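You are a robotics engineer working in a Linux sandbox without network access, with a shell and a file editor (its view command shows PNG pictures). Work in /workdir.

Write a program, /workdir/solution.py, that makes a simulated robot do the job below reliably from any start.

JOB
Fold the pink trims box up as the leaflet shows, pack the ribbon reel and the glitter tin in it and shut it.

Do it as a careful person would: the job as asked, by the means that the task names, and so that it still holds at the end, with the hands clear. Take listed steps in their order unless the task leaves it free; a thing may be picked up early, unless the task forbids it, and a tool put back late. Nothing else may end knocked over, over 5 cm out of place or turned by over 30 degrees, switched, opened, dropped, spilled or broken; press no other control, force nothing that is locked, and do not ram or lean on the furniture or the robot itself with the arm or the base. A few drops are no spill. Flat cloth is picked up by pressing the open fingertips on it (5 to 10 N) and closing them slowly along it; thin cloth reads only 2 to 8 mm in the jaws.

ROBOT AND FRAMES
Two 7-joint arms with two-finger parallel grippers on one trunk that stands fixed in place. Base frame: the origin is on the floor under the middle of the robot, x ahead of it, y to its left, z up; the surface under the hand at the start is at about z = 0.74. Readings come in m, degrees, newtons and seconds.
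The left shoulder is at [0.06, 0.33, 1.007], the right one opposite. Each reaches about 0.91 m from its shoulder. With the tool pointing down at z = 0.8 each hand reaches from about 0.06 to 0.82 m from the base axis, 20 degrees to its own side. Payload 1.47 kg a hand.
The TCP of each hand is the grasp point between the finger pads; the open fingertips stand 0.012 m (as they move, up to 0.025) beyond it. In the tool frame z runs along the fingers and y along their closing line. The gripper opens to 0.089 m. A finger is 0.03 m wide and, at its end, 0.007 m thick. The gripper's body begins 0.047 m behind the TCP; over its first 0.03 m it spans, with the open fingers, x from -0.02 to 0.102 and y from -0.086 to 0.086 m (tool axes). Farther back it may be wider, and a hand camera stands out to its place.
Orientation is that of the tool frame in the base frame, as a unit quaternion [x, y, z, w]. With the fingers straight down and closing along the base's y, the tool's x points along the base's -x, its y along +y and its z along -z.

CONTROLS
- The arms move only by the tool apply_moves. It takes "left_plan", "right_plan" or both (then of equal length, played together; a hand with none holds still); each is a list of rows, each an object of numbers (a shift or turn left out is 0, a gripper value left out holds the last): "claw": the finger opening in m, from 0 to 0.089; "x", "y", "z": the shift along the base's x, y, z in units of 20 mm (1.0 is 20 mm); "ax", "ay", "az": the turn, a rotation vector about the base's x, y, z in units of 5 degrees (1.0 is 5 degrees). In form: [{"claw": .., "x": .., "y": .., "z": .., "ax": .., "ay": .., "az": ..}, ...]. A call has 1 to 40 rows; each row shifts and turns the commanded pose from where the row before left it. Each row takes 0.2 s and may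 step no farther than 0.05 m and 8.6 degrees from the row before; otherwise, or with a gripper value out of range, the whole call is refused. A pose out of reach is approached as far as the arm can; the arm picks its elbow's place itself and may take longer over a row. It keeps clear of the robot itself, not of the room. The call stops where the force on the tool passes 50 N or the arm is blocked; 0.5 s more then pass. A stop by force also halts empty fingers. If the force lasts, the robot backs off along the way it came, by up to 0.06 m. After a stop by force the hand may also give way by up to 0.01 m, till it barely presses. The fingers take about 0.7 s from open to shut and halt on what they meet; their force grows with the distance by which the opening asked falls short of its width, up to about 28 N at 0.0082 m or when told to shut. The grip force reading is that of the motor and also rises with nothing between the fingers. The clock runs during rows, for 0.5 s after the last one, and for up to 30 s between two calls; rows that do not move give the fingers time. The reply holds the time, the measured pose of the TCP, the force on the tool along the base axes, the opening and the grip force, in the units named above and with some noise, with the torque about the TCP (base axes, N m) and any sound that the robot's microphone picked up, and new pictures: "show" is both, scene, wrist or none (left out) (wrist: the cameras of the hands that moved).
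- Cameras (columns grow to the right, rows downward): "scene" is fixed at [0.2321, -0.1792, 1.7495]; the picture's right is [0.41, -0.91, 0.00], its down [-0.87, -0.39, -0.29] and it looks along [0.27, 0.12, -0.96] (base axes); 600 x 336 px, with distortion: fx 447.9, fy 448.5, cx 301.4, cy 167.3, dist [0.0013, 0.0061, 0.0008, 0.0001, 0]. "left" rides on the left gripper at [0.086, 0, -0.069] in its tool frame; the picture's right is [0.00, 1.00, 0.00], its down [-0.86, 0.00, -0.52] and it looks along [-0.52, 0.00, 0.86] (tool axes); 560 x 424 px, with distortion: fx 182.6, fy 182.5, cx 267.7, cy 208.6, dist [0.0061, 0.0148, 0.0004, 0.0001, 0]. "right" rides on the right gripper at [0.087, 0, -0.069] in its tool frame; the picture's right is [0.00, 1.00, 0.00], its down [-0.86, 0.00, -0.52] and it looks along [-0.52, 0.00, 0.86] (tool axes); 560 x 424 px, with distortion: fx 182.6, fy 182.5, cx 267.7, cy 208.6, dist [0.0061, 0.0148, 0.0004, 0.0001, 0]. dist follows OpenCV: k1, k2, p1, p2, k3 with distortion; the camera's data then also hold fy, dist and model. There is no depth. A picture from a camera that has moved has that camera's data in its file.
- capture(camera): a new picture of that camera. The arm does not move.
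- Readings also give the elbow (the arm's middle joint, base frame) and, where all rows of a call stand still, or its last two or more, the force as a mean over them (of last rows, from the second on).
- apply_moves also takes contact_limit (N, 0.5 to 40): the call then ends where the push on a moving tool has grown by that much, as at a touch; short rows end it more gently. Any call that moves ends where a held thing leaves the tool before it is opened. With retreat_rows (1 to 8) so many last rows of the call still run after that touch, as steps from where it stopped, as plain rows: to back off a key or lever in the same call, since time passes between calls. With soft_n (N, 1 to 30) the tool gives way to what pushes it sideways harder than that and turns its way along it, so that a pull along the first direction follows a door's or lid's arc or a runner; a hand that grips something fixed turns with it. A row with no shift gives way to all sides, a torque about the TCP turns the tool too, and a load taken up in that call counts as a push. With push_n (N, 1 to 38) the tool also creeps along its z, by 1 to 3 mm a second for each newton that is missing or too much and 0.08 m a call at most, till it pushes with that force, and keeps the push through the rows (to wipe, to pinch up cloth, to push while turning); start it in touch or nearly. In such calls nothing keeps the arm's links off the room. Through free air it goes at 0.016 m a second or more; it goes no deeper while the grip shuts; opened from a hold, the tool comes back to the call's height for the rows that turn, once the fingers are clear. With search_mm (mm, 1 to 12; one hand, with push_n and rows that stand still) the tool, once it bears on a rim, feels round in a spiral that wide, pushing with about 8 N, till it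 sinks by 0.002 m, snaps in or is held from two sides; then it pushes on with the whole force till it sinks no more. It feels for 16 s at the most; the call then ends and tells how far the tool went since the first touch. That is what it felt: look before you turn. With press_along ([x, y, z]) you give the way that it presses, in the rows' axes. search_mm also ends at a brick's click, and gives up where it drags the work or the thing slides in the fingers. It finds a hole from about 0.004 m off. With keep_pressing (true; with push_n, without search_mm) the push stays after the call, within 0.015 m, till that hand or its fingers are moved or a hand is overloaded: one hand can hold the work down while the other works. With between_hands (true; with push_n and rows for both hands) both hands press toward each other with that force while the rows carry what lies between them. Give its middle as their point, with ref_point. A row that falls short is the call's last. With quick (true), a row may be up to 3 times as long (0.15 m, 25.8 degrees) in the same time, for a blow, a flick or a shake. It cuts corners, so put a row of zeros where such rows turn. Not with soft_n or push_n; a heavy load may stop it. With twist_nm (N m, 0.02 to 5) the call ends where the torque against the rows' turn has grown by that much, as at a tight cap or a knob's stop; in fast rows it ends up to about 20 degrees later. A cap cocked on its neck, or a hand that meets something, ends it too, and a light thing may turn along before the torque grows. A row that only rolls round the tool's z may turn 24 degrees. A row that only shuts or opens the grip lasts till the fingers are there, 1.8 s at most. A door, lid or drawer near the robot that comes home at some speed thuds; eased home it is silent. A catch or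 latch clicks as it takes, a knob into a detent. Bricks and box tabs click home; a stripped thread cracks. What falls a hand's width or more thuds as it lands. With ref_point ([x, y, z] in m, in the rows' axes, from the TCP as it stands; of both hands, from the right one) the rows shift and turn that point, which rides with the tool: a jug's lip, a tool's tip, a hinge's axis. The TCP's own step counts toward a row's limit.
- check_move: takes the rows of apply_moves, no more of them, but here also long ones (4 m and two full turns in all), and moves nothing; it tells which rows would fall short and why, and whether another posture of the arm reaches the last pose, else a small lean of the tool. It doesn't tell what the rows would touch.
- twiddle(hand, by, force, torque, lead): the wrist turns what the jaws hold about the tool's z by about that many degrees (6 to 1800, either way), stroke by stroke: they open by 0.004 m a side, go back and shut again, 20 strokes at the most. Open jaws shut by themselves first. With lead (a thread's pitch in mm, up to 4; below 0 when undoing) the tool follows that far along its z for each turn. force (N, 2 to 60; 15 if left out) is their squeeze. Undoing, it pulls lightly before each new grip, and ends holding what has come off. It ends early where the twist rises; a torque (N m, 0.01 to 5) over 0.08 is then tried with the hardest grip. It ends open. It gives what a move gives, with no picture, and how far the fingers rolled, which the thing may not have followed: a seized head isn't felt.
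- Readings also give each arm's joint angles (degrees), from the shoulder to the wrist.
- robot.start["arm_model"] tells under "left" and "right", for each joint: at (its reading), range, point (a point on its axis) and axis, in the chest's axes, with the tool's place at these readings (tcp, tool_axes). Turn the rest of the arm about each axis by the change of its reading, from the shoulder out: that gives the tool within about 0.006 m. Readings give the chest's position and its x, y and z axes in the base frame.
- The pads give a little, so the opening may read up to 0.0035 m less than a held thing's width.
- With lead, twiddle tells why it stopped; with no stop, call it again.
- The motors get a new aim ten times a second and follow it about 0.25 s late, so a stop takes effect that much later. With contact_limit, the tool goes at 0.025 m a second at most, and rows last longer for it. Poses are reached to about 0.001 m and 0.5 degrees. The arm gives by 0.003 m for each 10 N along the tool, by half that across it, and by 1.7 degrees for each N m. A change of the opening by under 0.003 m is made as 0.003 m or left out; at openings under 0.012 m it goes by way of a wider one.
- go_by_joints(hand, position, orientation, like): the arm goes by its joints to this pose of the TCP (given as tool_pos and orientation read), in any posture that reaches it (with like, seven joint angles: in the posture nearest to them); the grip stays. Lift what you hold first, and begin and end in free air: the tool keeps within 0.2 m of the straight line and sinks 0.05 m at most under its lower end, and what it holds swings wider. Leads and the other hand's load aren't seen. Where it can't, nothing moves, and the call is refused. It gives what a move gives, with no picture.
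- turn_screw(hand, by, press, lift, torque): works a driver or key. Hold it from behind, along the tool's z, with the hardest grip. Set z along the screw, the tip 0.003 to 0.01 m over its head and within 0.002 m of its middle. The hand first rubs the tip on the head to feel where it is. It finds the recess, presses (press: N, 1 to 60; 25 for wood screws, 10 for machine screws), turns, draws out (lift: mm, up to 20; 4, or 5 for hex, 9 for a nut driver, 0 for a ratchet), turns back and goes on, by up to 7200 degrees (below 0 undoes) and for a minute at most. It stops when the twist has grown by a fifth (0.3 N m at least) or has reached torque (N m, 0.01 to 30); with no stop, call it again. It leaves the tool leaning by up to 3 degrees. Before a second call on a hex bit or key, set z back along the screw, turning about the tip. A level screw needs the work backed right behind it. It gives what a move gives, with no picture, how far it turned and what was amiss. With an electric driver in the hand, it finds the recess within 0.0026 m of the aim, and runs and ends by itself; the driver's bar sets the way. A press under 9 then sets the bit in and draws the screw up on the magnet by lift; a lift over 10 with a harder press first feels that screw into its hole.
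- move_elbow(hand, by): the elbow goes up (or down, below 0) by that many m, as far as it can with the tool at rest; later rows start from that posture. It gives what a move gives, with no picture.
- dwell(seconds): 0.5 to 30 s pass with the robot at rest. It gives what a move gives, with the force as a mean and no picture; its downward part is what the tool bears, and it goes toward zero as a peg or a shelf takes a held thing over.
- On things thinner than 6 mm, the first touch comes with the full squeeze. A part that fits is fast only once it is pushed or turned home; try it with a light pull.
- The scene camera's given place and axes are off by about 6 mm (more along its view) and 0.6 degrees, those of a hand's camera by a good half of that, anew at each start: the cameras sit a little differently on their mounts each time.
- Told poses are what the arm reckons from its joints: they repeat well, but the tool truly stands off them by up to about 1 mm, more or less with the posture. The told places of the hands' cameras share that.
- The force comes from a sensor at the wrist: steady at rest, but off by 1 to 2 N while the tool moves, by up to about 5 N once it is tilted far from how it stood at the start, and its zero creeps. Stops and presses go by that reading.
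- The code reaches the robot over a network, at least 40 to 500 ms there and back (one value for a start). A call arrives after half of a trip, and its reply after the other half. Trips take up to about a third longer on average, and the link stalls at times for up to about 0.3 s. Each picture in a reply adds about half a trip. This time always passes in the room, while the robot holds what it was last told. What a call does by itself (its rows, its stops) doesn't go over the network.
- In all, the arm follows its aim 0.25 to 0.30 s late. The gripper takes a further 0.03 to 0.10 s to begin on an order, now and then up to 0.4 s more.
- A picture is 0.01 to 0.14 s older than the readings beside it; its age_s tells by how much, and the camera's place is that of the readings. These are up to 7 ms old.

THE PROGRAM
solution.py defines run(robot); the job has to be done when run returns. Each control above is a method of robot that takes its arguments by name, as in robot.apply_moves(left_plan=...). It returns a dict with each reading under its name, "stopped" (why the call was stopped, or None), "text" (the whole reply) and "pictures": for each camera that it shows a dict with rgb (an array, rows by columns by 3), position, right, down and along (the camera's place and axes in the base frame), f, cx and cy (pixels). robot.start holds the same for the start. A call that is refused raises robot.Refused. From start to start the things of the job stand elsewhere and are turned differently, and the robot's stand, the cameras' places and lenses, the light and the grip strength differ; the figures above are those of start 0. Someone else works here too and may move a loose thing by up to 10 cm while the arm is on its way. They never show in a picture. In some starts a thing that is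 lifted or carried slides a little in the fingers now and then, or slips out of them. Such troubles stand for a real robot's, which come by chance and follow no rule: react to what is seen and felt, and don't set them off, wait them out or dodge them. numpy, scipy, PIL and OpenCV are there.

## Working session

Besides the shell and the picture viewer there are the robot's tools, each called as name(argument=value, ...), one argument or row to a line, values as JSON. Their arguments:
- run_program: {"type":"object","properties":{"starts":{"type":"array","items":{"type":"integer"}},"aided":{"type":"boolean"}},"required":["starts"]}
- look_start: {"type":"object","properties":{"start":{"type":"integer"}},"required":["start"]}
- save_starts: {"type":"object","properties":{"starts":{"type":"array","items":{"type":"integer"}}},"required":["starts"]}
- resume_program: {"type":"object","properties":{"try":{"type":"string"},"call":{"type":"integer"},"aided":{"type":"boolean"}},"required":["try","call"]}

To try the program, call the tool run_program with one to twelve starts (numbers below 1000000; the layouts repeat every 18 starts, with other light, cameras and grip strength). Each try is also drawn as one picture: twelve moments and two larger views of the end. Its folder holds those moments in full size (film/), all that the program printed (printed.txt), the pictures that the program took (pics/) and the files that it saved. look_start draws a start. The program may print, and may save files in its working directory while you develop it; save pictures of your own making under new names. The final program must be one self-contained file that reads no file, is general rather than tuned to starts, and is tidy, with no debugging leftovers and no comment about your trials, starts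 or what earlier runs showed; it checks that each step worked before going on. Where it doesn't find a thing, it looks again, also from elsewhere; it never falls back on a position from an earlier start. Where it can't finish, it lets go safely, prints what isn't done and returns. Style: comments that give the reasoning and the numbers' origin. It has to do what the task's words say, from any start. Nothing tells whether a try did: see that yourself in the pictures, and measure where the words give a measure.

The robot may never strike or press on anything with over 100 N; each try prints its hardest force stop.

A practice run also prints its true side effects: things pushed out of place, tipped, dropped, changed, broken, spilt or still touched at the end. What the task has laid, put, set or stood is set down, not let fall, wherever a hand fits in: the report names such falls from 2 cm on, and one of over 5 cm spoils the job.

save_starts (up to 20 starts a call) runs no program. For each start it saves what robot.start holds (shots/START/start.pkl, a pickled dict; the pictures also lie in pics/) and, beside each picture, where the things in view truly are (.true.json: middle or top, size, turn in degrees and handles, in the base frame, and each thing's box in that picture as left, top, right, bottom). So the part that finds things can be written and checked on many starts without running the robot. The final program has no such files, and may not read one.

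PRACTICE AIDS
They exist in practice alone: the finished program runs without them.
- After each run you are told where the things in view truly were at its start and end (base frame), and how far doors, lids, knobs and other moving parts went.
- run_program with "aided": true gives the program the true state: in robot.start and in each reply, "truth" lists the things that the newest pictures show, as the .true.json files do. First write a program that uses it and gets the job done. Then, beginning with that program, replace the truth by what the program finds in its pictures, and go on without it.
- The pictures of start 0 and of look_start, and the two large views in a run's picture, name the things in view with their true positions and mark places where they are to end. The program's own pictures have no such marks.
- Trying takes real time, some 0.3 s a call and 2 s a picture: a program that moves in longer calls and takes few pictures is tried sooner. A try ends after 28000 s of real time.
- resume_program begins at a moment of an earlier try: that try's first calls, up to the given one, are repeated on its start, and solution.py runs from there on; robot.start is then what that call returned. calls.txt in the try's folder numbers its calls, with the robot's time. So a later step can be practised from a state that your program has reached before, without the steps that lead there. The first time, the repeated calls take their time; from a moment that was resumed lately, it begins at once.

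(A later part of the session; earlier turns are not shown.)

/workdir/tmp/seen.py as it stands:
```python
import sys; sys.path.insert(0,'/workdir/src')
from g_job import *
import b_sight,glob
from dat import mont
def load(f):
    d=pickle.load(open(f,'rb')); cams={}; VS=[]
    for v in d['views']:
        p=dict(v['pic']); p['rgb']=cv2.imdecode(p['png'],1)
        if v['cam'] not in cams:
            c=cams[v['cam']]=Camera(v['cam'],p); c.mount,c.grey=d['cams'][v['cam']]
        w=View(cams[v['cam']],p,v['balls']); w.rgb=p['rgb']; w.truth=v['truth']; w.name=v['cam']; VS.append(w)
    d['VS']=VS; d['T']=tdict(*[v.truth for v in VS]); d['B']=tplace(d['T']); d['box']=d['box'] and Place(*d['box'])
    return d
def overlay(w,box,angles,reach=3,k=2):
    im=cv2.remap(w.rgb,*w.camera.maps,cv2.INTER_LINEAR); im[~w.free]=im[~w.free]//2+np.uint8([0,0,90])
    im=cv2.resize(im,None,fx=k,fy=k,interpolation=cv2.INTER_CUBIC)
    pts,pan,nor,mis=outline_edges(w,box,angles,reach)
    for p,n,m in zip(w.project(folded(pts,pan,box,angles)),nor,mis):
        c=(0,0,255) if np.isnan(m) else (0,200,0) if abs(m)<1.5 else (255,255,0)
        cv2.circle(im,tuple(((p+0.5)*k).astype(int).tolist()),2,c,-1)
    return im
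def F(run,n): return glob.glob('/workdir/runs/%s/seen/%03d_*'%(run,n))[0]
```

```bash
cd /workdir; cat src/e_moves.py src/devlog.py
```

```text
from d_plan import *

# ---------------------------------------------------------------------------------------
# The hands' paths, in the box frame. An open finger folds inward under a push on its back
# or its end, so card is pushed either with a pad or with both fingers shut together.


class Edge(namedtuple("Edge", "hinge out length along camera")):
    """A free edge, `length` out from its crease, as one finger of an open hand lifts it.
    `along` is the way of that finger's rear corner, `camera` the side of the hand's camera."""

    def scooping(self, corner, depth, z, tilt, roll, yaw, rows):
        """The pad's front (-1) or rear (1) corner, `depth` in from the edge and z above the table."""
        sense = np.cross(self.out, self.along) @ Z
        R = turn(Z, yaw * sense) @ lean(self.out, tilt) @ lean(self.along, roll) @ upright(self.camera)
        point = self.hinge + (self.length - depth) * self.out + 15 * corner * self.along + z * Z
        return pad_at(point, R, OPEN, self.out, rows, corner * self.along)

    def beside(self, depth, z):
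        """The pad faces the edge, with its front corner lowest and nearest."""
        return self.scooping(-1, depth, z, 10, -3, -5, 3)

    def under(self, depth, z):
        """Card that lies flat offers no gap. But pressed against the edge, the front corner
        lifts it by friction as the finger rolls; the rear corner stays on the table, is then
        turned in under the lifted edge, and takes it on its leaning pad."""
        return [self.scooping(-1, depth, z + 30 * sin(14), 13, 14, -5, 3),
                self.scooping(1, depth + 1, z + 1.3, 22, 14, 3, 2),
                self.scooping(1, depth + 2.5, z + 4, 25, 7, 2, 2)]

    def point(self, angle, radius):
        """A point on the panel's outer face when it stands at an angle."""
        return (self.hinge + self.out * (radius * cos(angle) + CARD / 2 * sin(angle))
                + Z * (CARD / 2 + radius * sin(angle) - CARD / 2 * cos(angle)))

    def carrying(self, angle, rows=1):
        """The pad leans 25 degrees under the edge, with its end a little below it, and keeps
        3 mm of push in hand for the give of the arm."""
        slope = max(angle, 65)
        inset = min(1, 0.3 + angle / 45) * (6 + 0.06 * self.length)
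        end = self.point(angle, self.length) - inset * (cos(slope) * self.out + sin(slope) * Z) - 3 * self.out
        return pad_at(end, lean(self.out, 25) @ upright(self.camera), OPEN, self.out, rows)

    def arc(self, first, last):
        """From the first angle to the last: in steps of 8 mm while the edge is low, then longer."""
        angles = [first]
        while angles[-1] < last:
            step = np.degrees(8 / self.length) if len(angles) < 5 else min(12, np.degrees(28 / self.length))
            angles.append(min(last, angles[-1] + step))
        return [self.carrying(angle) for angle in angles]

    def pressing(self, angle, tilt=10, rows=2):
        """The shut fingers on the outer face, 9 mm from the edge."""
        return tips_at(self.point(angle, self.length - 9), lean(self.out, tilt) @ upright(self.camera), 0, rows)


def ear_way(side, end, R, angle, rows=2):
    """Shut fingers against an ear that is folded in by an angle, 38 mm from its crease."""
    along = end * V * cos(angle) - side * U * sin(angle)
    normal = side * U * cos(angle) + end * V * sin(angle)
    # The two fingers together are 30 by 22 mm across, and their last 32 mm are beside the ear.
    clear = CARD / 2 + np.abs(normal @ R) @ [15, 11, 16]
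    middle = [side * SIDE_HINGE, end * EAR_HINGE, 38] + 38 * along + clear * normal
    return tips_at(middle + 16 * R[:, 2], R, 0, rows)


def on_front_wall(angle, radius):
    return Edge(-WALL_HINGE * V, -V, 0, U, U).point(angle, radius)


def on_inner_wall(angle, radius=40):
    """A point on the inner wall, bent by an angle from the upright front wall. The 7 mm of
    the wall's top take the first 80% of the bend."""
    top = min(90, 0.8 * angle)
    return np.array([0, -WALL_HINGE + 7.2 * sin(top) + radius * sin(angle) - CARD / 2 * cos(angle),
                     WALL_HEIGHT + 1 + 7.2 * cos(top) + radius * cos(angle) + CARD / 2 * sin(angle)])


def jaws_at(front, rear, camera, rows=2):
    """The ends of the two pads at two points, the one before the other."""
    span = rear - front
    R = lean(-V, np.degrees(np.arctan2(span[2], span[1]))) @ upright(camera)
    return tips_at((front + rear) / 2, R, np.linalg.norm(span), rows)


def creasing_ways(camera, wall):
    """Shut fingers push the straight front wall upright from the angle `wall`, and take the inner
    wall over the ears. Let go, all would spring back; so the rear finger stays on the inner wall
    while the front one opens, passes over the top and comes down before the front wall."""
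    def shut(point, angle, tilt):
        # The shut fingers are 10 mm thick at their end, and 22 mm from 6 mm above it.
        facing = np.array([0, -cos(angle), sin(angle)])
        clear = max(5 * abs(cos(angle + tilt)), 11 * abs(cos(angle + tilt)) - 6 * abs(sin(angle + tilt)))
        return tips_at(point + clear * facing, lean(-V, tilt) @ upright(camera), 0, 2)

    ways = [shut(on_front_wall(wall, 111) - [0, 11, 16], -20, 20)]
    ways += [shut(on_front_wall(angle, 94), angle - 90, tilt) for angle, tilt in ((max(60, wall), 20), (75, 20), (90, 10))]
    ways += [shut(on_inner_wall(angle, 39), angle, tilt) for angle, tilt in (
        (25, 5), (50, 5), (70, 0), (90, 0), (105, 0), (120, 0), (135, -4), (150, -8), (150, -8), (135, -12), (122, -17), (110, -22))]
    return ways + [pad_at(on_inner_wall(110, 37), lean(-V, tilt) @ upright(camera), width, V, 2) for tilt, width in (
        (-22, 14), (-22, 26), (-22, 38), (-22, 50), (-20, 60), (-5, 60), (10, 60), (25, 58))]


def roof_ways(camera, wall):
    """For a wall that was creased before and stands like a roof, leaning out at the angle `wall`:
    the open hand comes over its ridge and stands it upright with the front pad."""
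    R = lean(-V, 40) @ upright(camera)
    start = pad_at(on_front_wall(wall, 36) - 12 * (cos(40) * V + sin(40) * Z), R, OPEN, -V)
    ways = [start._replace(p=start.p - 45 * R[:, 2]), start]
    ways += [pad_at(on_front_wall(angle, 38), R, OPEN, -V, 4) for angle in np.linspace(wall, 90, 4)]
    return ways + [jaws_at(on_front_wall(90, low), on_inner_wall(angle), camera, 8)
                   for angle, low in ((55, 26), (80, 20), (100, 13))]


def closing_ways(camera):
    """The jaws close the two walls like a book."""
    return [*(jaws_at(on_front_wall(90, low), on_inner_wall(angle, radius), camera, 3)
              for angle, radius, low in ((112, 39, 12), (124, 41, 9), (136, 44, 5))), astride(camera, 35, 3)]


def astride(camera, width, rows=2):
    """The jaws round the foot of the rolled wall, 2.5 mm above the base; the front pad stays at
    the wall, whose three layers (wall, ears, inner wall) stop them."""
    front = on_front_wall(90, CARD + 1)
    return jaws_at(front, front + max(width, 3 * CARD) * V, camera, rows)._replace(width=width)


def aside(ways, u, tilt):
    """The same poses farther along the front wall, leaning along it about a corner of the tips."""
    return [tips_at(way.p + tip_reach(way.width) * way.R[:, 2] + [u, 0, 15 * abs(sin(tilt))],
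                    lean(U, tilt) @ way.R, way.width, way.rows) for way in ways]


def on_lid(angle, radius, depth=-CARD / 2, wall=90):
    """A point `radius` from the lid's crease and `depth` under it, with the back wall at `wall`."""
    slope = wall + angle
    return np.array([0, WALL_HINGE + WALL_HEIGHT * cos(wall) + radius * cos(slope) - depth * sin(slope),
                     CARD / 2 + WALL_HEIGHT * sin(wall) + radius * sin(slope) + depth * cos(slope)])


def lid_way(camera, angle, radius, tilt, width=OPEN, rows=2, wall=90):
    """The rear finger's pad on the outside of the lid, the hand leaning to the front."""
    return pad_at(on_lid(angle, radius, wall=wall), lean(-V, tilt) @ upright(camera), width, V, rows)


def swing_way(camera, wall, angle):
    """That pad near the edge of a lid that is still steep. The hand leans with the lid, so
    that the other finger stays off the flap."""
    return lid_way(camera, angle, 119, np.clip((wall + angle) / 2 - 55, -25, 10), wall=wall)


def tuck_way(camera, angle):
    """One pad on the lid and the other on its flap: the flap is bent in to 108 degrees, so
    that it passes inside the front wall."""
    return jaws_at(on_lid(angle, 134.5 + 26 * cos(108), 26 * sin(108)), on_lid(angle, 102), camera)


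def pressing_poses(points):
    """Poses of a shut hand whose fingertips rest on the given points, leaning every way."""
    for point, tilt, toward, camera in product(points, (20, 32, 44), range(0, 360, 30), range(0, 360, 45)):
        R = lean(heading(toward), tilt) @ upright(heading(camera))
        # The two shut fingertips make a face of 30 by 10 mm, which touches with its lowest corner.
        low = R @ [-15 * np.sign(R[2, 0].round(3)), -5 * np.sign(R[2, 1].round(3)), 0]
        yield tips_at(point - low, R, 0), point, tilt


def view_way(target, side, tilt, height):
    """A hand's camera above a target, to the given side of it. The fingers hide what lies more
    than 40 degrees ahead of straight down and the picture ends 18 degrees behind, so the target
    is put 15 degrees ahead."""
    R = lean(side, tilt) @ upright(side)
    eye = target + height * Z + side * height * np.tan(np.radians(15 + tilt))
    return Way(eye - R @ CAMERA_MOUNT, R, OPEN)
import time,pickle,json,os
from e_moves import *
PIV={'':(0,0),'left side':(-91.5,0),'right side':(91.5,0),'back wall':(0,71.5),'front wall':(0,-71.5),'inside':(0,2),'lid':(0,124.8),'lid flap':(0,257.8),'wall top':(0,-124.3),'inner wall':(0,-131.5)}
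def tplace(T):
    A=[];B=[]
    for n,p in PIV.items():
        if n in T:
            q=T[n]; c=q.get('pivot') or q.get('centre') or q.get('top')
            if abs(p[1])>100 and c[2]>0.743: continue
            A.append(p); B.append(np.array(c[:2])*1000)
    if len(A)<3:
        q=T.get(''); return q and Place(q['centre'][0]*1000,q['centre'][1]*1000,q['yaw'])
    A=np.array(A)@[1,1j]; B=np.array(B)@[1,1j]
    th=np.angle(((B-B.mean())*(A-A.mean()).conj()).sum()); o=B.mean()-np.exp(1j*th)*A.mean()
    return Place(o.real,o.imag,np.degrees(th))
def tdict(*ts): return {q['name'].replace('pink trims box','').strip():q for t in ts for q in (t or [])}
T0=time.time()
def SEEN(job,what,box,fitted,share,views):
    T=tdict(*[getattr(v,'truth',None) for v in views]); B=tplace(T)
    ab=lambda n:''.join(w[0] for w in n.split()).upper() if ' ' in n else n
    o='%s %.0f %.0f %.1f share %.2f/%d'%(what,*box,share,len(LAST['misses']))
    if B: o+=' err%s %.1f'%(B.from_room([box.x,box.y,0])[:2],wrap(box.yaw-B.yaw))
    if what!='glance': o+=' | '+' '.join('%s=%s/%s'%(ab(n),'%.0f'%fitted[n] if n in fitted else '-','%.0f'%T[n]['now'] if n in T and 'now' in T[n] else '?') for n in PANELS if n in fitted or abs(T.get(n,{}).get('now',0))>1.5)
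    if what=='survey' and job.outcomes:
        i=np.argsort(-LAST['scores'])[:3]; o+=' | best '+' '.join('%s:%.0f'%('/'.join('%d'%a for a in LAST['states'][k].values()),LAST['scores'][k]-LAST['scores'][0]) for k in i)
    SAY(o)
    if Dev.keep: keep(job,what,views)
def PLANNED(job,plan):
    work,hold,spare=plan
    if not work: return SAY('plan none')
    d=work.option.detail
    o='plan %s %s score %.0f spare %.0f'%(work.hand,('hinge%s along%s cam%s'%(d.hinge[:2],d.along[:2],d.camera[:2]) if isinstance(d,Edge) else ''),job.planner.score,spare)
    if hold: w=hold.option.ways[-1]; o+=' hold %s z%s x%s'%(hold.option.detail.point,(w.R[:,2]*100).round(),(w.R[:,0]*100).round())
    SAY(o)
def FOUND(what,place,score,views):
    if what.split()[0] in('ribbon','glitter'): return
    T=tdict(*[getattr(v,'truth',None) for v in views]); q=[q for n,q in T.items() if n and what in n]
    o='found %s %s %.2f'%(what,np.array(place),score)
    if q and what not in('box','leaflet'): q=q[0]; o+=' err %s true z %.0f tilt %s'%(np.array(place[:2])-np.array(q['centre'][:2])*1000,q['centre'][2]*1000-740,q.get('tilt'))
    SAY(o)
def disc_text(spots,T):
    o=''
    for place,score in DISCS[-2:]:
        if place is None: continue
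        near=[(np.linalg.norm(np.array(T[n]['centre'][:2])*1000-place[:2]),n) for n in('ribbon reel','glitter tin') if n in T]
        e,n=min(near) if near else (999,'? ?')
        o+=' %.2f:%s'%(score,'%s~%.1f'%(n.split()[1],e) if e<25 else 'NONE(%d,%d)'%place[:2])
    if len(spots)==2 and 'ribbon reel' in T and np.linalg.norm(np.array(T['ribbon reel']['centre'][:2])*1000-spots[0][:2])>25: o+=' ORDER'
    DISCS.clear(); return o
def FOUND_DISCS(what,spots,views):
    SAY('discs',what,len(spots),disc_text(spots,tdict(*[getattr(v,'truth',None) for v in views])))
    if Dev.keep: keep(Dev.job,'discs_'+what,views)
def END(job):
    SAY('===== end real %.0f sim %.0f'%(time.time()-T0,job.rig.reading['time']))
def keep(job,what,views):
    os.makedirs('seen',exist_ok=True)
    pickle.dump(dict(what=what,box=job.box and tuple(job.box),angles=dict(job.angles),outcomes=job.outcomes,pinching=job.pinching,views=[v.raw for v in views],cams={n:(c.mount,c.grey) for n,c in job.rig.cameras.items()}),open('seen/%03d_%s.pkl'%(Dev.n,what),'wb'))
Dev.step=None; Dev.resume=None
Dev.first=lambda steps:[w for w,_,_ in steps].index(Dev.step) if Dev.step else 0
def STEP(job,what):
    SAY('=====',what,job.attempt,'real %.0f sim %.0f'%(time.time()-T0,job.rig.reading['time']))
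    save(job,what)
    if Dev.stop and Dev.stop in what or job.attempt>=Dev.tries: raise GiveUp('dev stop')
def save(job,what):
    os.makedirs('state',exist_ok=True)
    st={k:v for k,v in vars(job).items() if k not in('rig','planner','room','views')}
    pickle.dump(dict(step=what,job=st,room=vars(job.room),out=job.planner.out,aim=job.rig.aim,clicks=job.rig.clicks,cams={n:(c.mount,c.grey) for n,c in job.rig.cameras.items()},reading={k:v for k,v in job.rig.reading.items() if k not in('pictures','truth')},model=Dev.model),open('state/%03d.pkl'%Dev.n,'wb'))
Dev.slow=False; Dev.tries=9; Dev.keep=True; Dev.scan=False; Dev.stop=None; Dev.model=None
class Spy:
    """counts calls, remembers truth"""
    def __init__(s,robot,state=None):
        s._r=robot; s.Refused=robot.Refused; s.start=dict(robot.start)
        if state: s.start={**state['reading'],**state['model']}
        Dev.model={k:s.start[k] for k in('arm_model','chest axes','chest position')}
    def __getattr__(s,n):
        f=getattr(s._r,n)
        def g(**k):
            Dev.n+=1
            r=f(**k)
            if r.get('pictures'): Dev.new=tdict(r.get('truth')); Dev.last=r
            return r
        return g
_view=Rig.view
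def view(self,name,picture=None):
    picture=picture or self.robot.capture(camera=name)['pictures'][name]
    if name not in self.cameras and name in getattr(Dev,'cams',{}):
        c=self.cameras[name]=Camera(name,picture); c.mount,c.grey=Dev.cams[name]
    v=_view(self,name,picture); v.truth=Dev.last.get('truth'); v.name=name
    p=dict(picture); p['png']=cv2.imencode('.png',p.pop('rgb'))[1]
    v.raw=dict(cam=name,pic=p,truth=v.truth,balls=np.vstack([np.column_stack([self.arms[h].balls(self.joints(h),self.pose(h).width)[0],ARM_RADII]) for h in HANDS]))
    return v
Rig.view=view
def make(Job,robot):
    import glob; run,call=Dev.resume or (None,0)
    st=pickle.load(open(glob.glob('/workdir/runs/%s/state/%03d.pkl'%(run,call))[0],'rb')) if run else None
    Dev.n=call; job=Dev.job=Job(Spy(robot,st))
    if st:
        vars(job).update(st['job']); vars(job.room).update(st['room']); job.planner.out=st['out']; job.rig.aim=st['aim']; job.rig.clicks=st['clicks']; Dev.cams=st['cams']; Dev.step=st['step'].replace('crease the inner wall','roll the inner wall over')
    return job
```

```bash
cd /workdir; cat src/f_bench.py
```

```text
from e_moves import *

# ---------------------------------------------------------------------------------------
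# What all steps have in common: looking at the box, holding it, and moving it within reach.

ATTEMPTS = 5
DOWN = [0.0, 0.0, -1.0]
EASY = 18.0  # with less to spare than this, the box is first slid to a handier place
# Where the hands look from when a thing is not in the pictures so far.
LOOKOUTS = [((430, -180), U), ((430, 150), U), ((620, -150), -U), ((600, 150), -U), ((380, -380), U)]

# Where the box is held, and which side is pinched there (0: it is pressed down instead).
Hold = namedtuple("Hold", "point side")


class Bench:
    def __init__(self, robot):
        self.rig, self.room = Rig(robot), Room()
        self.planner = Planner(self.rig, self.room)
        self.box = self.board = None
        self.angles = {}  # of the panels that are off the table
        self.outcomes = []  # how the last attempt may have left them, the hoped-for way first
        self.views = []  # from the last survey
        self.pinching = None  # the hand that has a side between its fingers, and that side
        self.carrying = None  # the hand that has the reel or the tin
        self.attempt = 0
        self.dice = np.random.default_rng(0)

    def angle(self, name):
        return self.angles.get(name, 0)

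    def go(self, hand, ways, **options):
        return self.rig.move(hand, [self.box.carry(way) for way in ways], **options)

    def top(self):
        """A height at which a hand passes over the card."""
        return 55 + max(25, *(card_points({**self.angles, **state}, 60)[:, 2].max() for state in ({}, *self.outcomes)))

    def hover(self, way, top=None):
        return raised(way, max(0, (top or self.top()) - underside(way)))

    def let_go(self):
        """Put down what is carried, free the card and send both hands away."""
        if self.carrying:
            hand, self.carrying = self.carrying, None
            pose = self.rig.pose(hand)
            if pose.width > DISC_WIDTH - 6:
                self.rig.shift(hand, (tip_reach(pose.width) - pose.p[2]) * Z, contact_limit=3, holding=True)
                self.rig.shift(hand, 0, pose.width + 12)
        if self.pinching:
            hand = self.pinching[0]
            self.planner.withdraw(self.top(), keep=hand)
            self.rig.shift(hand, 0, 46, rows=4)
            self.pinching = None
        self.planner.withdraw(self.top())

    # -- looking

    def look_at(self, target, sides, height=300, hands=HANDS, slant=0):
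        """A picture of a spot in the room from above, if possible from one of the given sides
        and with the hand leaning by `slant`."""
        height = max(height, self.top() + 110)
        options = [Option([view_way(np.array([*target[:2], 0]), heading(angle), tilt, height)], None,
                          0.4 * abs(tilt - slant) + 15 * (1 - max(heading(angle) @ side for side in sides)))
                   for angle, tilt in product(range(0, 360, 15), (0, 15, 30))]
        choice = self.planner.choose(Place(0, 0, 0), options, hands=hands).work
        self.planner.withdraw(self.top())
        self.planner.enter(Place(0, 0, 0), choice)
        return self.rig.view(choice.hand)

    def seek(self, what, find, least, views):
        """Find a thing in the views, or else in further ones taken from elsewhere."""
        place, score = find(views)
        for target, side in LOOKOUTS:
            if score >= least:
                break
            SAY('seek', what, np.array(place), '%.2f' % score)  #DEV
            views = [*views[-2:], self.look_at(target, [side])]
            place, score = find(views)
        FOUND(what, place, score, views)  #DEV
        if score < least:
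            raise GiveUp(f"the {what} is nowhere to be seen")
        return place

    def look_round(self):
        """Find everything. The flat blank, seen from several sides, also tells how the cameras
        sit on their mounts."""
        self.let_go()
        views = [self.rig.view("scene")]
        box = self.seek("box", lambda views: find_box(views, {}), 0.85, views)
        self.room.leaflet = self.seek("leaflet", find_leaflet, 0.55, views)
        for hand, angle in product(HANDS, (0, 120, 240)):
            views.append(self.look_at(box.to_room(60 * V), [heading(angle)], hands=[hand]))
        box = find_box(views[1:], {})[0]
        box, _, share = fit_box(views, box, {}, list(self.rig.cameras.values()), (16, 12, 9, 6, 4, 3, 3))
        SEEN(self, 'calib', box, {}, share, views)  #DEV
        if share < 0.85:
            for camera in self.rig.cameras.values():
                camera.mount = np.zeros(6)
            raise Miss("the pictures of the blank do not agree")
        self.room.leaflet = self.seek("leaflet", find_leaflet, 0.55, views)
        self.board = self.seek("board", find_board, 0.7, views)
        self.look_at_board(DISC_HEIGHT)
        self.room.table_front = min(self.board.to_room(rectangle(*BOARD_HALF, 90))[:, 0].min(), box.x - 110)
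        self.box = box

    def look_at_board(self, load):
        """Find the board again from straight above; the hands keep clear of `load` mm over it."""
        view = self.look_at(self.board, [U, -U], 260)
        self.board = self.seek("board", find_board, 0.7, [view])
        self.room.blocks["board"] = self.board, BOARD_HALF, BOARD_TOP + load
        return view

    def survey(self):
        """With the hands away, see where the box is and what the last attempt did to it."""
        for _ in range(ATTEMPTS):
            try:
                self.let_go()
                views = [self.rig.view("scene"), self.look_at(self.box.to_room(50 * V), [self.box.R @ U, self.box.R @ -U])]
                state = self.outcomes[0] if self.outcomes else {}
                box = fit_box(views, self.box, {**self.angles, **state})[0]
                if self.outcomes:
                    state = likeliest(views, box, self.angles, self.outcomes)
                box, fitted, share = fit_box(views, box, {**self.angles, **state})
                SEEN(self, 'survey', box, fitted, share, views)  #DEV
                if share > 0.7:
                    self.angles.update({name: fitted.get(name, 0) for name in state})
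                    self.box, self.outcomes, self.views = box, [], views
                    return
                self.box = self.seek("box", lambda views: find_box(views, {**self.angles, **state}), 0.7, views)
            except Miss as miss:
                print(f"While looking at the box: {miss}.")
        raise GiveUp("the box does not look as it should")

    def glance(self, hand):
        """From just above the work: is the box still there, and has the hold shifted it?"""
        angles = dict(self.angles)
        if self.pinching:
            angles[named(self.pinching[1]) + " side"] = 90
        views = [self.rig.view(hand)]
        box, fitted, share = max((fit_box(views, self.box, angles, reaches=reaches)
                                  for reaches in ((5, 3, 3), (12, 9, 6, 4, 3))), key=lambda fit: fit[2])
        SEEN(self, 'glance', box, fitted, share, views)  #DEV
        shift = np.subtract(box, self.box)
        size = np.linalg.norm(shift * [1, 1, 2])  # a degree is 2 mm at the rim
        if share < 0.55 or size > 15:
            raise Miss("the box is not where it was")
        # One close picture is good to 2 mm and a survey to 0.7 mm, so small shifts count for little.
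        self.box = Place(*(self.box + shift * size ** 2 / (size ** 2 + 2.5 ** 2)))

    # -- holding

    def raised_card(self, sweeps):
        card = np.vstack([card_points({**self.angles, **state}, 12) for state in ({}, *sweeps)])
        return card[card[:, 2] > 12]

    def presses(self, points, sweeps):
        """Ways of pressing on one of the points, clear of the card in the states `sweeps`."""
        poses, top = list(pressing_poses(np.array(points, float))), self.top()
        room = gaps(hand_balls(*zip(*(way[:3] for way, _, _ in poses))), HAND_RADII, self.raised_card(sweeps))
        return [Option([self.hover(way, top), way], Hold(point, 0), 0.12 * tilt + max(0, 20 - 2 * gap))
                for (way, point, tilt), gap in zip(poses, room) if gap > 0]

    def pinches(self, sides, spots, toward, tilts, sweeps=(), width=56):
        """Ways of pinching a side at one of the spots (v, z), the hand leaning along it."""
        options, top = [], self.top()
        for side in sides:
            card = self.raised_card([{**state, named(side) + " side": 90} for state in ({}, *sweeps)])
            # The fingers straddle their own wall, upright or still leaning outward.
            others = card[card[:, 0] * side < SIDE_HINGE - 14]
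            for (v, z), tilt, camera in product(spots, tilts, (V, -V)):
                point, R = np.array([side * SIDE_HINGE, v, z]), lean(toward, tilt) @ upright(camera)
                wide, shut = tips_at(point + 3 * side * U, R, width), tips_at(point, R, 0, 3)
                balls = hand_balls(*zip(wide[:3], shut[:3]))
                gap = min(gaps(balls[:, :FINGER_BALLS], HAND_RADII[:FINGER_BALLS] - 3, others).min(),
                          gaps(balls[:, FINGER_BALLS:], HAND_RADII[FINGER_BALLS:], card).min())
                if gap > -2:
                    options.append(Option([self.hover(wide, top), wide, shut], Hold(point, side),
                                          0.12 * abs(tilt) + max(0, 10 - 2 * gap)))
        return options

    def press(self, hand, pose, force):
        if self.go(hand, [raised(pose, 62)]) or self.go(hand, [raised(pose, 3)], contact_limit=5):
            raise Miss("the holding hand met something on its way down")
        free = self.rig.force(hand)
        press = dict(push_n=force, keep_pressing=True, press_along=DOWN)
        self.rig.shift(hand, 0, rows=4, **press)
        # A leaning hand also pushes sideways, which would use up the friction; it gives 1 mm for 2 N.
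        self.rig.shift(hand, (self.rig.force(hand) - free) * [0.5, 0.5, 0], rows=3, **press)

    def pinch(self, hand, side, wide, shut):
        if self.go(hand, [raised(wide, 45)]) or self.go(hand, [wide], contact_limit=5):
            raise Miss("the holding hand met something on its way down")
        self.pinching = hand, side
        # The fingertips reach farther as they close, so the hand backs off step by step.
        closing = [Way(wide.p + (shut.p - wide.p) * np.sqrt(part), wide.R, wide.width * (1 - part))
                   for part in (0.2, 0.4, 0.6, 0.75)]
        self.go(hand, [*closing, shut])
        if not 1.5 < self.rig.pose(hand).width < 7:
            raise Miss("the fingers did not get hold of the side")

    def plan(self, works, holds=None, pairing=None, movable=True):
        """Choose how to do a thing; if it is hard to reach, slide the box to a better place first.
        Later attempts add chance to the handicaps, so that they try other ways."""
        def shaken(options):
            return [option._replace(handicap=option.handicap + self.dice.uniform(0, 8 * self.attempt))
                    for option in options]

        top = self.top()
        works = shaken([option._replace(ways=[self.hover(option.ways[0], top), *option.ways]) for option in works])
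        holds = holds and shaken(holds)
        plan = self.planner.choose(self.box, works, holds, pairing)
        if movable and plan.spare < EASY and self.raised_sides():
            best, way_there = plan.spare + 8, None
            for route in self.routes():
                spare = self.planner.choose(route[-1], works, holds, pairing).spare
                SAY('  place', np.array(route[-1]), 'spare %.0f, here %.0f' % (spare, plan.spare))  #DEV
                if spare > best:
                    best, way_there = spare, route
                if best > EASY + 8:
                    break
            if way_there:
                self.drag(way_there)
                plan = self.planner.choose(self.box, works, holds, pairing)
        PLANNED(self, plan)  #DEV
        return plan

    def set_up(self, works, holds=None, pairing=None, press=22, movable=True):
        """Take hold of the box, and bring the working hand over the start of its path."""
        work, hold, _ = self.plan(works, holds, pairing, movable)
        self.planner.withdraw(self.top())
        if hold:
            self.planner.enter(self.box, hold)
            self.glance(hold.hand)
            if hold.option.detail.side:
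                self.pinch(hold.hand, hold.option.detail.side, *hold.option.ways[1:])
            else:
                self.press(hold.hand, hold.option.ways[1], press)
        self.planner.enter(self.box, work)
        self.glance(work.hand)
        self.go(work.hand, work.option.ways[:1])
        return work.hand, work.option.detail

    # -- moving the box

    def raised_sides(self):
        return [side for side in (1, -1) if self.angle(named(side) + " side") > 55]

    def clearances(self, places):
        """For rows of x, y and yaw: the gap between the card and the other things."""
        x, y, yaw = np.transpose(places)[:, :, None]
        u, v, z = card_points(self.angles, 30).T
        spots = np.dstack([x + cos(yaw) * u - sin(yaw) * v, y + sin(yaw) * u + cos(yaw) * v, z + 0 * x])
        return self.room.gaps(spots).min(1)

    def routes(self):
        """Clear routes to some different places for the box, the handiest first. By the arms'
        model, all steps are easy with the box square to the robot, 450 mm ahead, its lid 160 mm
        to the right or 80 mm to the left, and 225 mm or more before the leaflet."""
        square = self.box.yaw - wrap(2 * self.box.yaw) / 2
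        places = np.array(list(product(np.arange(self.room.table_front + 110, 660, 15), range(-360, 120, 15),
                                       square + np.array([0, -20, 20, -40, 40]))))
        places = places[self.clearances(places) > 15]
        x, y, yaw = places.T
        cramping = np.maximum(0, 225 + self.room.leaflet.from_room(places * [1, 1, 0])[:, 0])
        costs = np.abs(x - 450) + np.abs(y + 40 + 70 * cos(square)) + 2 * np.abs(yaw - square) + 2 * cramping
        parts = np.linspace(0, 1, 7)[1:, None]
        start = np.array(self.box)
        least = min(8, self.clearances([start])[0])
        for _ in range(14):
            if not np.isfinite(costs).any():
                return
            goal = places[costs.argmin()]
            costs[np.linalg.norm((places - goal) * [1, 1, 2.4], axis=1) < 45] = np.inf
            for bulge in product((0, -20, 20, -45), (0, -25, 25, -55)):
                route = start + (goal - start) * parts + 4 * parts * (1 - parts) * [*bulge, 0]
                if self.clearances(route).min() >= least:
                    yield [Place(*place) for place in route]
                    break

    def drag(self, route):
        """Take the box by a raised side and slide it along a route."""
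        def along(way):
            return [Way(self.box.from_room(place.to_room(way.p)), self.box.R.T @ place.R @ way.R, way.width)
                    for place in route]

        pinches = self.pinches(self.raised_sides(), [(0, 28)], V, (0, -20, 20), width=46)
        hand, (side, wide, shut) = self.set_up([
            Option([wide, shut, *along(shut)[1::2], along(above)[-1]], (hold.side, wide, shut), handicap)
            for (above, wide, shut), hold, handicap in pinches], movable=False)
        self.pinch(hand, side, wide, shut)
        self.go(hand, along(raised(shut, 0.5)), step=15, swing=2)
        self.box = route[-1]
        self.survey()

    def until(self, what, done, attempt):
        """Make attempts at a step until it is seen to be done."""
        for self.attempt in range(ATTEMPTS):
            if done():
                return
            STEP(self, what)  #DEV
            try:
                attempt()
            except Miss as miss:
                print(f"While trying to {what}: {miss}.")
                SAY('MISS', miss)  #DEV
            if self.box:
                self.survey()
        if not done():
            raise GiveUp(f"{ATTEMPTS} attempts to {what} failed")

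#DEV
from devlog import *
```

```bash
cd /workdir; cat src/g_job.py; cat tmp/sum.py tmp/sh.sh; cat tmp/items.py
```

```text
from f_bench import *

# ---------------------------------------------------------------------------------------
# The leaflet's steps. A crease springs back by about half of the most that it was bent; by
# 42% if it is kept there for 5 s, and by 40% after 20 s. So panels are bent too far and kept so.

WALL_MIDDLE = -68 * V  # of the rolled front wall
CREASED = {"front wall": 50, "wall top": 56, "inner wall": 38}
ROLLED = {"front wall": 90, "wall top": 80, "inner wall": 99,
          "left side": 90, "right side": 90, "left front ear": 90, "right front ear": 90}
SHUT = {"back wall": 88, "lid": 90, "lid flap": 90, "left lid wing": 90, "right lid wing": 90,
        "left back ear": 90, "right back ear": 90}


def lever(edge, points):
    """A handicap for holding where the push on an edge would turn the box about the hold."""
    return 0.1 * np.abs(np.cross(points - edge.hinge, edge.out)[:, 2])


def edge_options(hinges, out, length, peak, extra=lambda edge: []):
    """The ways of lifting an edge at one of several places."""
    along = np.cross(Z, out)
    edges = [Edge(np.array(hinge), out, length, a * along, c * along)
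             for hinge, a, c in product(hinges, (1, -1), (1, -1))]
    return [Option([edge.beside(-5, 0), *edge.under(5, 0)[:2],
                    *map(edge.carrying, np.linspace(30, peak, 3)), *extra(edge)], edge) for edge in edges]


class Job(Bench):
    def expect(self, name, hoped):
        self.outcomes = [{name: angle} for angle in (hoped, *range(0, hoped - 10, 10))]

    def lift(self, hand, edge, now, peak, load, overhang=0):
        """Get a finger under an edge that stands at the angle `now`, and carry it up to `peak`.
        Raised card may lean out over the edge by `overhang`."""
        first = np.degrees(np.arcsin(15 / edge.length))
        if now > first:
            start = edge.carrying(now)
            start = start._replace(p=start.p + 20 * edge.out)
            self.go(hand, [self.hover(start), start, *edge.arc(now, peak)])
            return
        self.go(hand, [edge.beside(-8 - overhang, 55)])
        if self.go(hand, [edge.beside(-8 - overhang, 8), edge.beside(-8, 8)], contact_limit=6):
            raise Miss("the finger met something on its way down")
        # The arm's reckoning is good to 1 mm, a third of the card, so the table is felt for.
        free = self.rig.force(hand)
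        for z in (0.6, -0.1, -0.8, -1.5):
            self.go(hand, [edge.beside(-6, z)])
            touch = (self.rig.force(hand) - free)[2]
            if touch > 0.8:
                z += (touch - 0.5) / 3.3  # the arm gives 1 mm for 3.3 N along the tool
                break
        else:
            z = -0.5  # this edge lies beyond the table's
        depth = 1.5 + load / 1.6  # and 1 mm for 1.6 N across it
        for _ in range(4):
            self.go(hand, [edge.beside(depth, z)])
            push = (self.rig.force(hand) - free) @ self.box.R @ edge.out
            if push > load - 1.2:
                break
            depth += (load - push) / 1.6
        else:
            raise Miss("the finger found no edge to lift")
        self.go(hand, edge.under(depth, z) + edge.arc(first, peak))

    def ease_off(self, hand, edge, peak, last):
        """Let a panel back slowly, for a sudden release undoes some of the crease."""
        self.go(hand, [edge.carrying(angle, 2) for angle in np.arange(peak - 12, last - 12, -12)])

    def fold_side(self, side):
        name, out = named(side) + " side", side * U
        holds = self.presses([(-side * u, v, CARD) for u in (0, 30) for v in (-40, 0, 40)], [{name: 90}, {name: 130}])
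        hinges = [SIDE_HINGE * out + v * V for v in (-25, 25)]
        hand, edge = self.set_up(edge_options(hinges, out, SIDE_EDGE - SIDE_HINGE, 130), holds, lever)
        self.expect(name, 77)
        self.lift(hand, edge, self.angle(name), 130, 5.5)  # beyond 135 degrees the ears jam
        self.rig.wait(12)
        self.ease_off(hand, edge, 130, 60)

    def fold_a_side(self):
        """The first side is the one nearer to the robot, unless that fails."""
        self.fold_side(-np.sign(cos(self.box.yaw)) * (-1) ** self.attempt)

    def fold_ear(self, side, end):
        """Front ears must stay short of 90 degrees, to leave room for the inner wall."""
        name = f"{named(side)} {'back' if end > 0 else 'front'} ear"
        peak = 155 if end > 0 else 142
        holds = self.pinches([side], [(-end * v, 28) for v in (15, 30)], -end * V, (20, 32, 44))
        leans = [(U, 0), *((heading(angle), 20) for angle in range(0, 360, 45))]
        works = [Option([ear_way(side, end, R, angle) for angle in (-25, 60, peak)], R, 0.4 * tilt)
                 for (toward, tilt), camera in product(leans, range(0, 360, 45))
                 for R in [lean(toward, tilt) @ upright(heading(camera))]]
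        hand, R = self.set_up(works, holds)
        self.expect(name, round(0.57 * peak))
        self.go(hand, [ear_way(side, end, R, angle) for angle in np.linspace(-25, peak, 11)])
        self.rig.wait(4)
        self.go(hand, [ear_way(side, end, R, angle) for angle in np.linspace(peak - 15, 60, 6)])

    def braces(self):
        """Holds that stand a side upright, so that the front wall stops against it."""
        return self.pinches((1, -1), [(0, 26), (18, 26)], V, (20, 32, 44), [{"front wall": 90}])

    def raise_front_wall(self):
        hinges = [u * U - WALL_HINGE * V for u in (-15, 15)]
        hand, edge = self.set_up(edge_options(hinges, -V, FRONT_EDGE - WALL_HINGE, 90), self.braces(), lever)
        self.expect("front wall", 40)
        self.lift(hand, edge, self.angle("front wall"), 90, 4)
        self.ease_off(hand, edge, 90, 30)

    def roll_inner_wall(self):
        """Over the last 20 degrees the tabs scrape along the base, which takes 20 N. That would
        push the box out of the other hand's hold, so the jaws squeeze the two walls together."""
        opening = roof_ways if self.angle("wall top") > 40 else creasing_ways
        wall = np.clip(self.angle("front wall"), 30, 85)
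        works = [Option(ways[::3], (ways, camera, slant), 0.3 * abs(slant[1]) + 0.05 * abs(slant[0]))
                 for camera, slant in product((U, -U), product((-35, 0, 35), (-12, 0, 12)))
                 for ways in [aside(opening(camera, wall) + closing_ways(camera), *slant)]]
        hand, (ways, camera, slant) = self.set_up(works, self.braces())
        self.outcomes = [ROLLED, *({"front wall": a, "wall top": b, "inner wall": c}
                                   for a, (b, c) in product((35, 50, 65), ((0, 0), (25, 8), (54, 38))))]
        if Dev.slow:  #DEV
            for way in ways:  #DEV
                self.go(hand, [way], show="wrist")  #DEV
            ways = ways[-1:]  #DEV
        self.go(hand, ways, show="wrist")
        self.squeeze_home(hand, camera, slant)

    def squeeze_home(self, hand, camera, slant=(0, 0)):
        """Squeeze the walls together, afresh if friction stalls them. Then go up and press on
        the wall's top; the tabs click home at about 8 N."""
        for _ in range(4):
            self.go(hand, aside([astride(camera, 27), astride(camera, 0, 4)], *slant))
            self.rig.shift(hand, 0, 0, rows=6, show="wrist")
            if self.rig.pose(hand).width < 3 * CARD + 4:
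                break
            self.go(hand, aside([astride(camera, 35, 4)], *slant))
        else:
            raise Miss("the inner wall did not come home")
        *over, down = aside([tips_at(WALL_MIDDLE + z * Z, upright(camera), width, 3)
                             for z, width in ((8, 30), (80, 30), (80, 0), (64, 0), (42, 0))], *slant)
        self.go(hand, over)
        self.go(hand, [down], contact_limit=14, show="wrist")

    def seat_tabs(self):
        """Only for tabs that did not click when the wall was rolled over."""
        def over(camera):
            return tips_at(WALL_MIDDLE + 10 * Z, upright(camera), 44)

        hand, camera = self.set_up([Option([over(camera)], camera) for camera in (U, -U)])
        self.outcomes = [ROLLED, CREASED]
        if self.go(hand, [over(camera)], contact_limit=5):
            raise Miss("the fingers met the wall on their way down")
        self.squeeze_home(hand, camera)

    def fold_on_lid(self, name, hinges, length, points, peak, extra=lambda edge: []):
        """Lift a panel of the lid, which is pressed down meanwhile or it would come up too."""
        holds = self.presses(points, [{name: angle} for angle in (90, 130, 170)])
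        hand, edge = self.set_up(edge_options(hinges, PANELS[name].out, length, peak, extra), holds, lever, 25)
        self.expect(name, 77)
        self.lift(hand, edge, self.angle(name), peak, 6.5)
        return hand, edge

    def fold_wing(self, side):
        """A wing that leans out at all would land on top of the side, so it is bent right over."""
        name = named(side) + " lid wing"
        hand, edge = self.fold_on_lid(
            name, [side * WING_HINGE * U + 208 * V], WING_EDGE - WING_HINGE,
            [(-side * u, v, CARD) for u in (15, 40) for v in (160, 190, 220)], 120, lambda edge: [edge.pressing(174, 5)])
        self.expect(name, 95)
        self.ease_off(hand, edge, 120, 50)
        outside = edge.pressing(35, 15)
        outside = outside._replace(p=outside.p + 14 * edge.out)
        self.go(hand, [raised(edge.carrying(45), 45), raised(outside, 50)._replace(rows=5), outside])
        self.go(hand, [*(edge.pressing(angle, 15) for angle in (60, 85, 110, 135)), edge.pressing(148),
                       edge.pressing(161, 5), edge.pressing(174, 5), raised(edge.pressing(174, 5), -3)])
        self.rig.wait(2.5)
        self.go(hand, [edge.pressing(angle) for angle in (150, 130, 110, 95, 80, 65)])

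    def fold_flap(self):
        """The flap is left leaning out: only its friction on the front wall keeps the lid shut."""
        hand, edge = self.fold_on_lid("lid flap", [FLAP_HINGE * V], FLAP_EDGE - FLAP_HINGE,
                                      [(u, v, CARD) for u in (-25, 0, 25) for v in (150, 175)], 130)
        self.rig.wait(10)
        self.ease_off(hand, edge, 130, 60)

    # -- packing

    def in_box(self, points):
        return (np.abs(self.box.from_room(points)[:, :2]) < [SIDE_HINGE - 15, WALL_HINGE - 15]).all(1)

    def packed(self):
        """Where the last survey shows things inside the box, in the box frame."""
        if not self.views:  #DEV
            self.survey()  #DEV
        spots = find_discs(self.views[-1], CARD, self.in_box)
        FOUND_DISCS('packed', spots, self.views[-1:])  #DEV
        return self.box.from_room(np.reshape(spots, (-1, 3)))

    def floor_at(self, spot):
        """The height of what a thing lies on at a spot."""
        if (np.abs(self.board.from_room(spot)[:2]) < np.add(BOARD_HALF, 20)).all():
            return BOARD_TOP
        return CARD if chart_at(self.box.from_room(spot)) else 0

    def pack(self, name):
        def unpacked(views):
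            spots = find_discs(views[-1], BOARD_TOP, lambda points: ~self.in_box(points))
            FOUND_DISCS('loose', spots, views[-1:])  #DEV
            return spots and spots[0], len(spots)

        def gripping(point, R, width):
            """The fingertips come to 3 mm above the thing's foot as they close on it."""
            return tips_at(point + 3 * Z, R, DISC_WIDTH)._replace(width=width)

        # The goal is beside the middle, or farther out if the first thing lies in the way.
        goals = np.array([(u, 2, CARD) for u in (36, -36, 56, -56)])
        goal = goals[np.minimum(gaps(goals[:, None], 0, self.packed()), DISC_WIDTH + 12).argmax()]
        spot = self.seek(name, unpacked, 1, [self.look_at_board(0)])
        floor = self.floor_at(spot)
        source = self.box.from_room(spot + floor * Z)
        wide, tight, loose = DISC_WIDTH + np.array([26, -11, 14])
        # In the box there is most room for fingers that close from front to back.
        work = self.plan([Option([gripping(source, R, wide), self.hover(gripping(goal, R, tight)), gripping(goal, R, loose)],
                                 R, 8 * abs(R[1, 0])) for R in map(upright, map(heading, range(0, 360, 45)))],
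                         movable=False).work
        self.planner.withdraw(self.top())
        self.planner.enter(self.box, work)
        hand, R = work.hand, work.option.detail
        view = self.rig.view(hand)
        spots = find_discs(view, floor, lambda points: np.linalg.norm(points - spot, axis=1) < 20)
        FOUND_DISCS('close', spots, [view])  #DEV
        if not spots:
            raise Miss(f"the {name} is not where it was")
        source = self.box.from_room(spots[0] + floor * Z)
        self.go(hand, [raised(gripping(source, R, wide), 30)])
        if self.go(hand, [gripping(source, R, wide)], contact_limit=5):
            raise Miss("the fingers met something on their way down")
        self.carrying = hand
        self.rig.shift(hand, 0, tight)
        if abs(self.rig.pose(hand).width - DISC_WIDTH) > 6:
            self.rig.shift(hand, 0, wide)
            self.carrying = None
            raise Miss(f"the fingers did not close on the {name}")
        over = 16 + WALL_HEIGHT  # the walls' top is 3 mm higher, and the thing may slide in the grip
        self.go(hand, [raised(gripping(point, R, tight), over - point[2]) for point in (source, goal)], holding=True)
        self.glance(hand)
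        self.go(hand, [raised(gripping(goal, R, tight), by) for by in (over - CARD, 16)], holding=True)

    # -- shutting

    def lid_slope(self):
        return self.angle("back wall") + self.angle("lid")

    def expect_lid(self):
        self.outcomes = [SHUT, *({**SHUT, "back wall": wall, "lid": lid} for wall, lid in ((85, 84), (82, 80))),
                         *({"back wall": wall, "lid": lid, "lid flap": 77}
                           for wall, lid in [(0, 0), *product(range(12, 80, 12), (0, 18, 36, 54))])]

    def tuck_lid(self):
        """Swing the lid over and tuck its flap in behind the front wall."""
        wall, lid = self.angle("back wall"), self.angle("lid")
        holds = self.pinches((1, -1), [(-18, 32)], -V, (44, 49), [{"back wall": 90, "lid": a} for a in (0, 25, 40)], 36)
        works = edge_options([WALL_HINGE * V], V, FLAP_HINGE + CARD / 2 - WALL_HINGE, 90,
                             lambda edge: [swing_way(edge.camera, 90, angle) for angle in (30, 46)])
        hand, edge = self.set_up(works, holds)
        camera, holder = edge.camera, other(hand)
        self.expect_lid()
        if wall:
            ways = [swing_way(camera, angle, lid) for angle in np.linspace(wall, 90, 5)]
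            start = ways[0]._replace(p=ways[0].p + 35 * V)
            self.go(hand, [self.hover(start), start, *ways])
        else:
            self.lift(hand, edge, 0, 90, 4, overhang=6 + 45 * cos(self.angle("lid flap")))
        self.go(hand, [swing_way(camera, 90, angle) for angle in (15, 30, 38, 46) if angle > lid - 5], show="wrist")

        # From here on the holding hand would be in the lid's way.
        self.rig.shift(holder, 0, 24)
        self.pinching = None
        self.rig.shift(holder, -70 * self.rig.pose(holder).R[:, 2])
        self.rig.shift(holder, self.box.R @ [0, -120, 40])
        self.planner.withdraw(100, keep=hand)
        views = [self.rig.view("scene"), self.rig.view(hand)]
        box, fitted, share = fit_box(views, self.box, {**self.angles, "back wall": 90, "lid": 46})
        SEEN(self, 'lid', box, fitted, share, views)  #DEV
        self.box = box

        self.go(hand, [lid_way(camera, 52, 110, 10), lid_way(camera, 58, 102, 10), *(lid_way(camera, 64, 102, 15, width, 1) for width in (80, 70, 60, 50))], show="wrist")
        self.go(hand, [tuck_way(camera, angle) for angle in (64, 70, 75)], show="wrist")
        self.go(hand, [lid_way(camera, 76, 102, 12, width, 1) for width in (45, 55, 65, 75, OPEN)], show="wrist")
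        return hand, camera

    def shut_lid(self):
        """The box has no catch. The lid stays down only if it is kept there until its two
        creases have lost most of their spring, which takes about a minute."""
        if self.lid_slope() < 160:
            hand, camera = self.tuck_lid()
        else:
            hand, camera = self.set_up([Option([lid_way(camera, angle, 112, 25) for angle in (66, 92)], camera)
                                        for camera in (U, -U)], movable=False)
            self.expect_lid()
            self.go(hand, [lid_way(camera, angle, 112, 25) for angle in (66, 73)])
        self.go(hand, [lid_way(camera, angle, 112, 25) for angle in (80, 84, 87, 90, 93)], show="wrist")
        self.rig.wait(75)
        self.go(hand, [lid_way(camera, angle, 112, 25, rows=6) for angle in range(90, 79, -2)], show="wrist")

    def steps(self):
        """The steps in the leaflet's order: what each is, how to see that it is done, how to do it."""
        def up(name, least):
            return lambda: self.angle(name) >= least

        sides = [(side, named(side)) for side in (1, -1)]
        steps = [("find the box", lambda: self.box, self.look_round),
                 ("fold up a side", self.raised_sides, self.fold_a_side)]
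        steps += [(f"fold up the {word} side", up(f"{word} side", 60), partial(self.fold_side, side))
                  for side, word in sides]
        steps += [(f"fold in the {word} {which} ear", up(f"{word} {which} ear", 60), partial(self.fold_ear, side, end))
                  for (side, word), (end, which) in product(sides, ((-1, "front"), (1, "back")))]
        steps += [("raise the front wall", up("front wall", 25), self.raise_front_wall),
                  ("roll the inner wall over", up("inner wall", 85), self.roll_inner_wall),
                  ("press the tabs into their slots", lambda: self.rig.clicks >= 2, self.seat_tabs)]
        steps += [(f"fold up the {word} lid wing", up(f"{word} lid wing", 85), partial(self.fold_wing, side))
                  for side, word in sides]
        steps += [("fold up the lid flap", up("lid flap", 60), self.fold_flap)]
        steps += [("pack the ribbon reel", lambda: len(self.packed()) > 0, partial(self.pack, "ribbon reel")),
                  ("pack the glitter tin", lambda: len(self.packed()) > 1, partial(self.pack, "glitter tin"))]
        return steps + [("shut the lid", lambda: self.lid_slope() > 175, self.shut_lid)]


def run(robot):
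    job = Job(robot)
    job = make(Job, robot)  #DEV
    steps = job.steps()
    steps = steps[Dev.first(steps):]  #DEV
    try:
        while steps:
            job.until(*steps[0])
            steps.pop(0)
        print("The box is folded, packed and shut.")
    except (GiveUp, robot.Refused) as reason:
        print(f"Stopped: {reason}. Not done: {'; '.join(what for what, _, _ in steps)}.")
    try:
        job.let_go()
    except (Miss, robot.Refused) as reason:
        print(f"The hands could not be sent away: {reason}.")
    END(job)  #DEV
import sys,glob,re
for r in sys.argv[1:]:
  for d in sorted(glob.glob('/workdir/runs/%s*'%r),key=lambda d:int(d.split('start')[-1])):
    L=open(d+'/dev.txt').read().splitlines(); print('==',d.split('/')[-1],L[-1][:60])
    last=None
    for l in L:
        if '=====' in l:
            m=re.search(r'===== (.*) (\d) real',l)
            if m: last=m[1]
            if m and m[2]!='0': print('   ',l[:70])
        elif 'MISS' in l or 'seek' in l: print('   ',last,':',l[:150])
        elif 'survey' in l or 'glance' in l or ' lid ' in l[:10]:
            m=re.search(r'share ([\d.]+)/\d+ err\[\s*(\S+)\s+(\S+)\s*\] (\S+)',l)
            if m and (float(m[1])<0.72 or max(abs(float(m[2])),abs(float(m[3])))>(3 if 'survey' in l else 5)): print('   ',last,':',l[:110])
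        elif 'found' in l and ('reel' in l or 'tin' in l):
            m=re.search(r'\] ([-\d.]+) err \[\s*(\S+)\s+(\S+)\s*\]',l)
            if m:
                e=max(abs(float(m[2])),abs(float(m[3]))); s=float(m[1])
                if (e<25 and (s<0.62 or e>4.5)) or (e>=25 and s>0.25): print('   ',l[:110])
    S=[l for l in L if 'survey' in l]
    if S: print('    last',S[-1][:230])
#!/bin/bash
# sh.sh run from to
awk "/$2/,/$3/" /workdir/runs/$1/dev.txt | grep -v jump | sed 's/LBE=[0-9]* //; s/RBE=[0-9]* //; s/; the commanded pose is now the measured one//; s/the force on the tool passed its limit at/LIMIT/; s/(the readings are from after the stop)//; s/stopped in row/row/; s/the held thing left the tool/LEFT/; s/ (left hand)//; s/ (right hand)//' | cut -c1-${4:-170}
from seen import *
import sys
for f in sorted(sum([glob.glob('/workdir/runs/%s/seen/*_%s*'%(r,k)) for r in sys.argv[1:] for k in('glitter','ribbon','discs')],[])):
    d=load(f); inbox='in_box' in d['what'] or 'packed' in d['what']; w=d['VS'][-1]
    ins=lambda p:(np.abs(d['box'].from_room(p)[:,:2])<[76,56]).all(1)
    t=time.time(); spots=find_discs(w,CARD if inbox else BOARD_TOP,ins if inbox else lambda p:~ins(p))
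    print(f.split('/')[3],f.split('/')[-1][:-4],'eye %.0f'%w.eye()[2],len(spots),disc_text(spots,d['T']),'t%.1f'%(time.time()-t))
```

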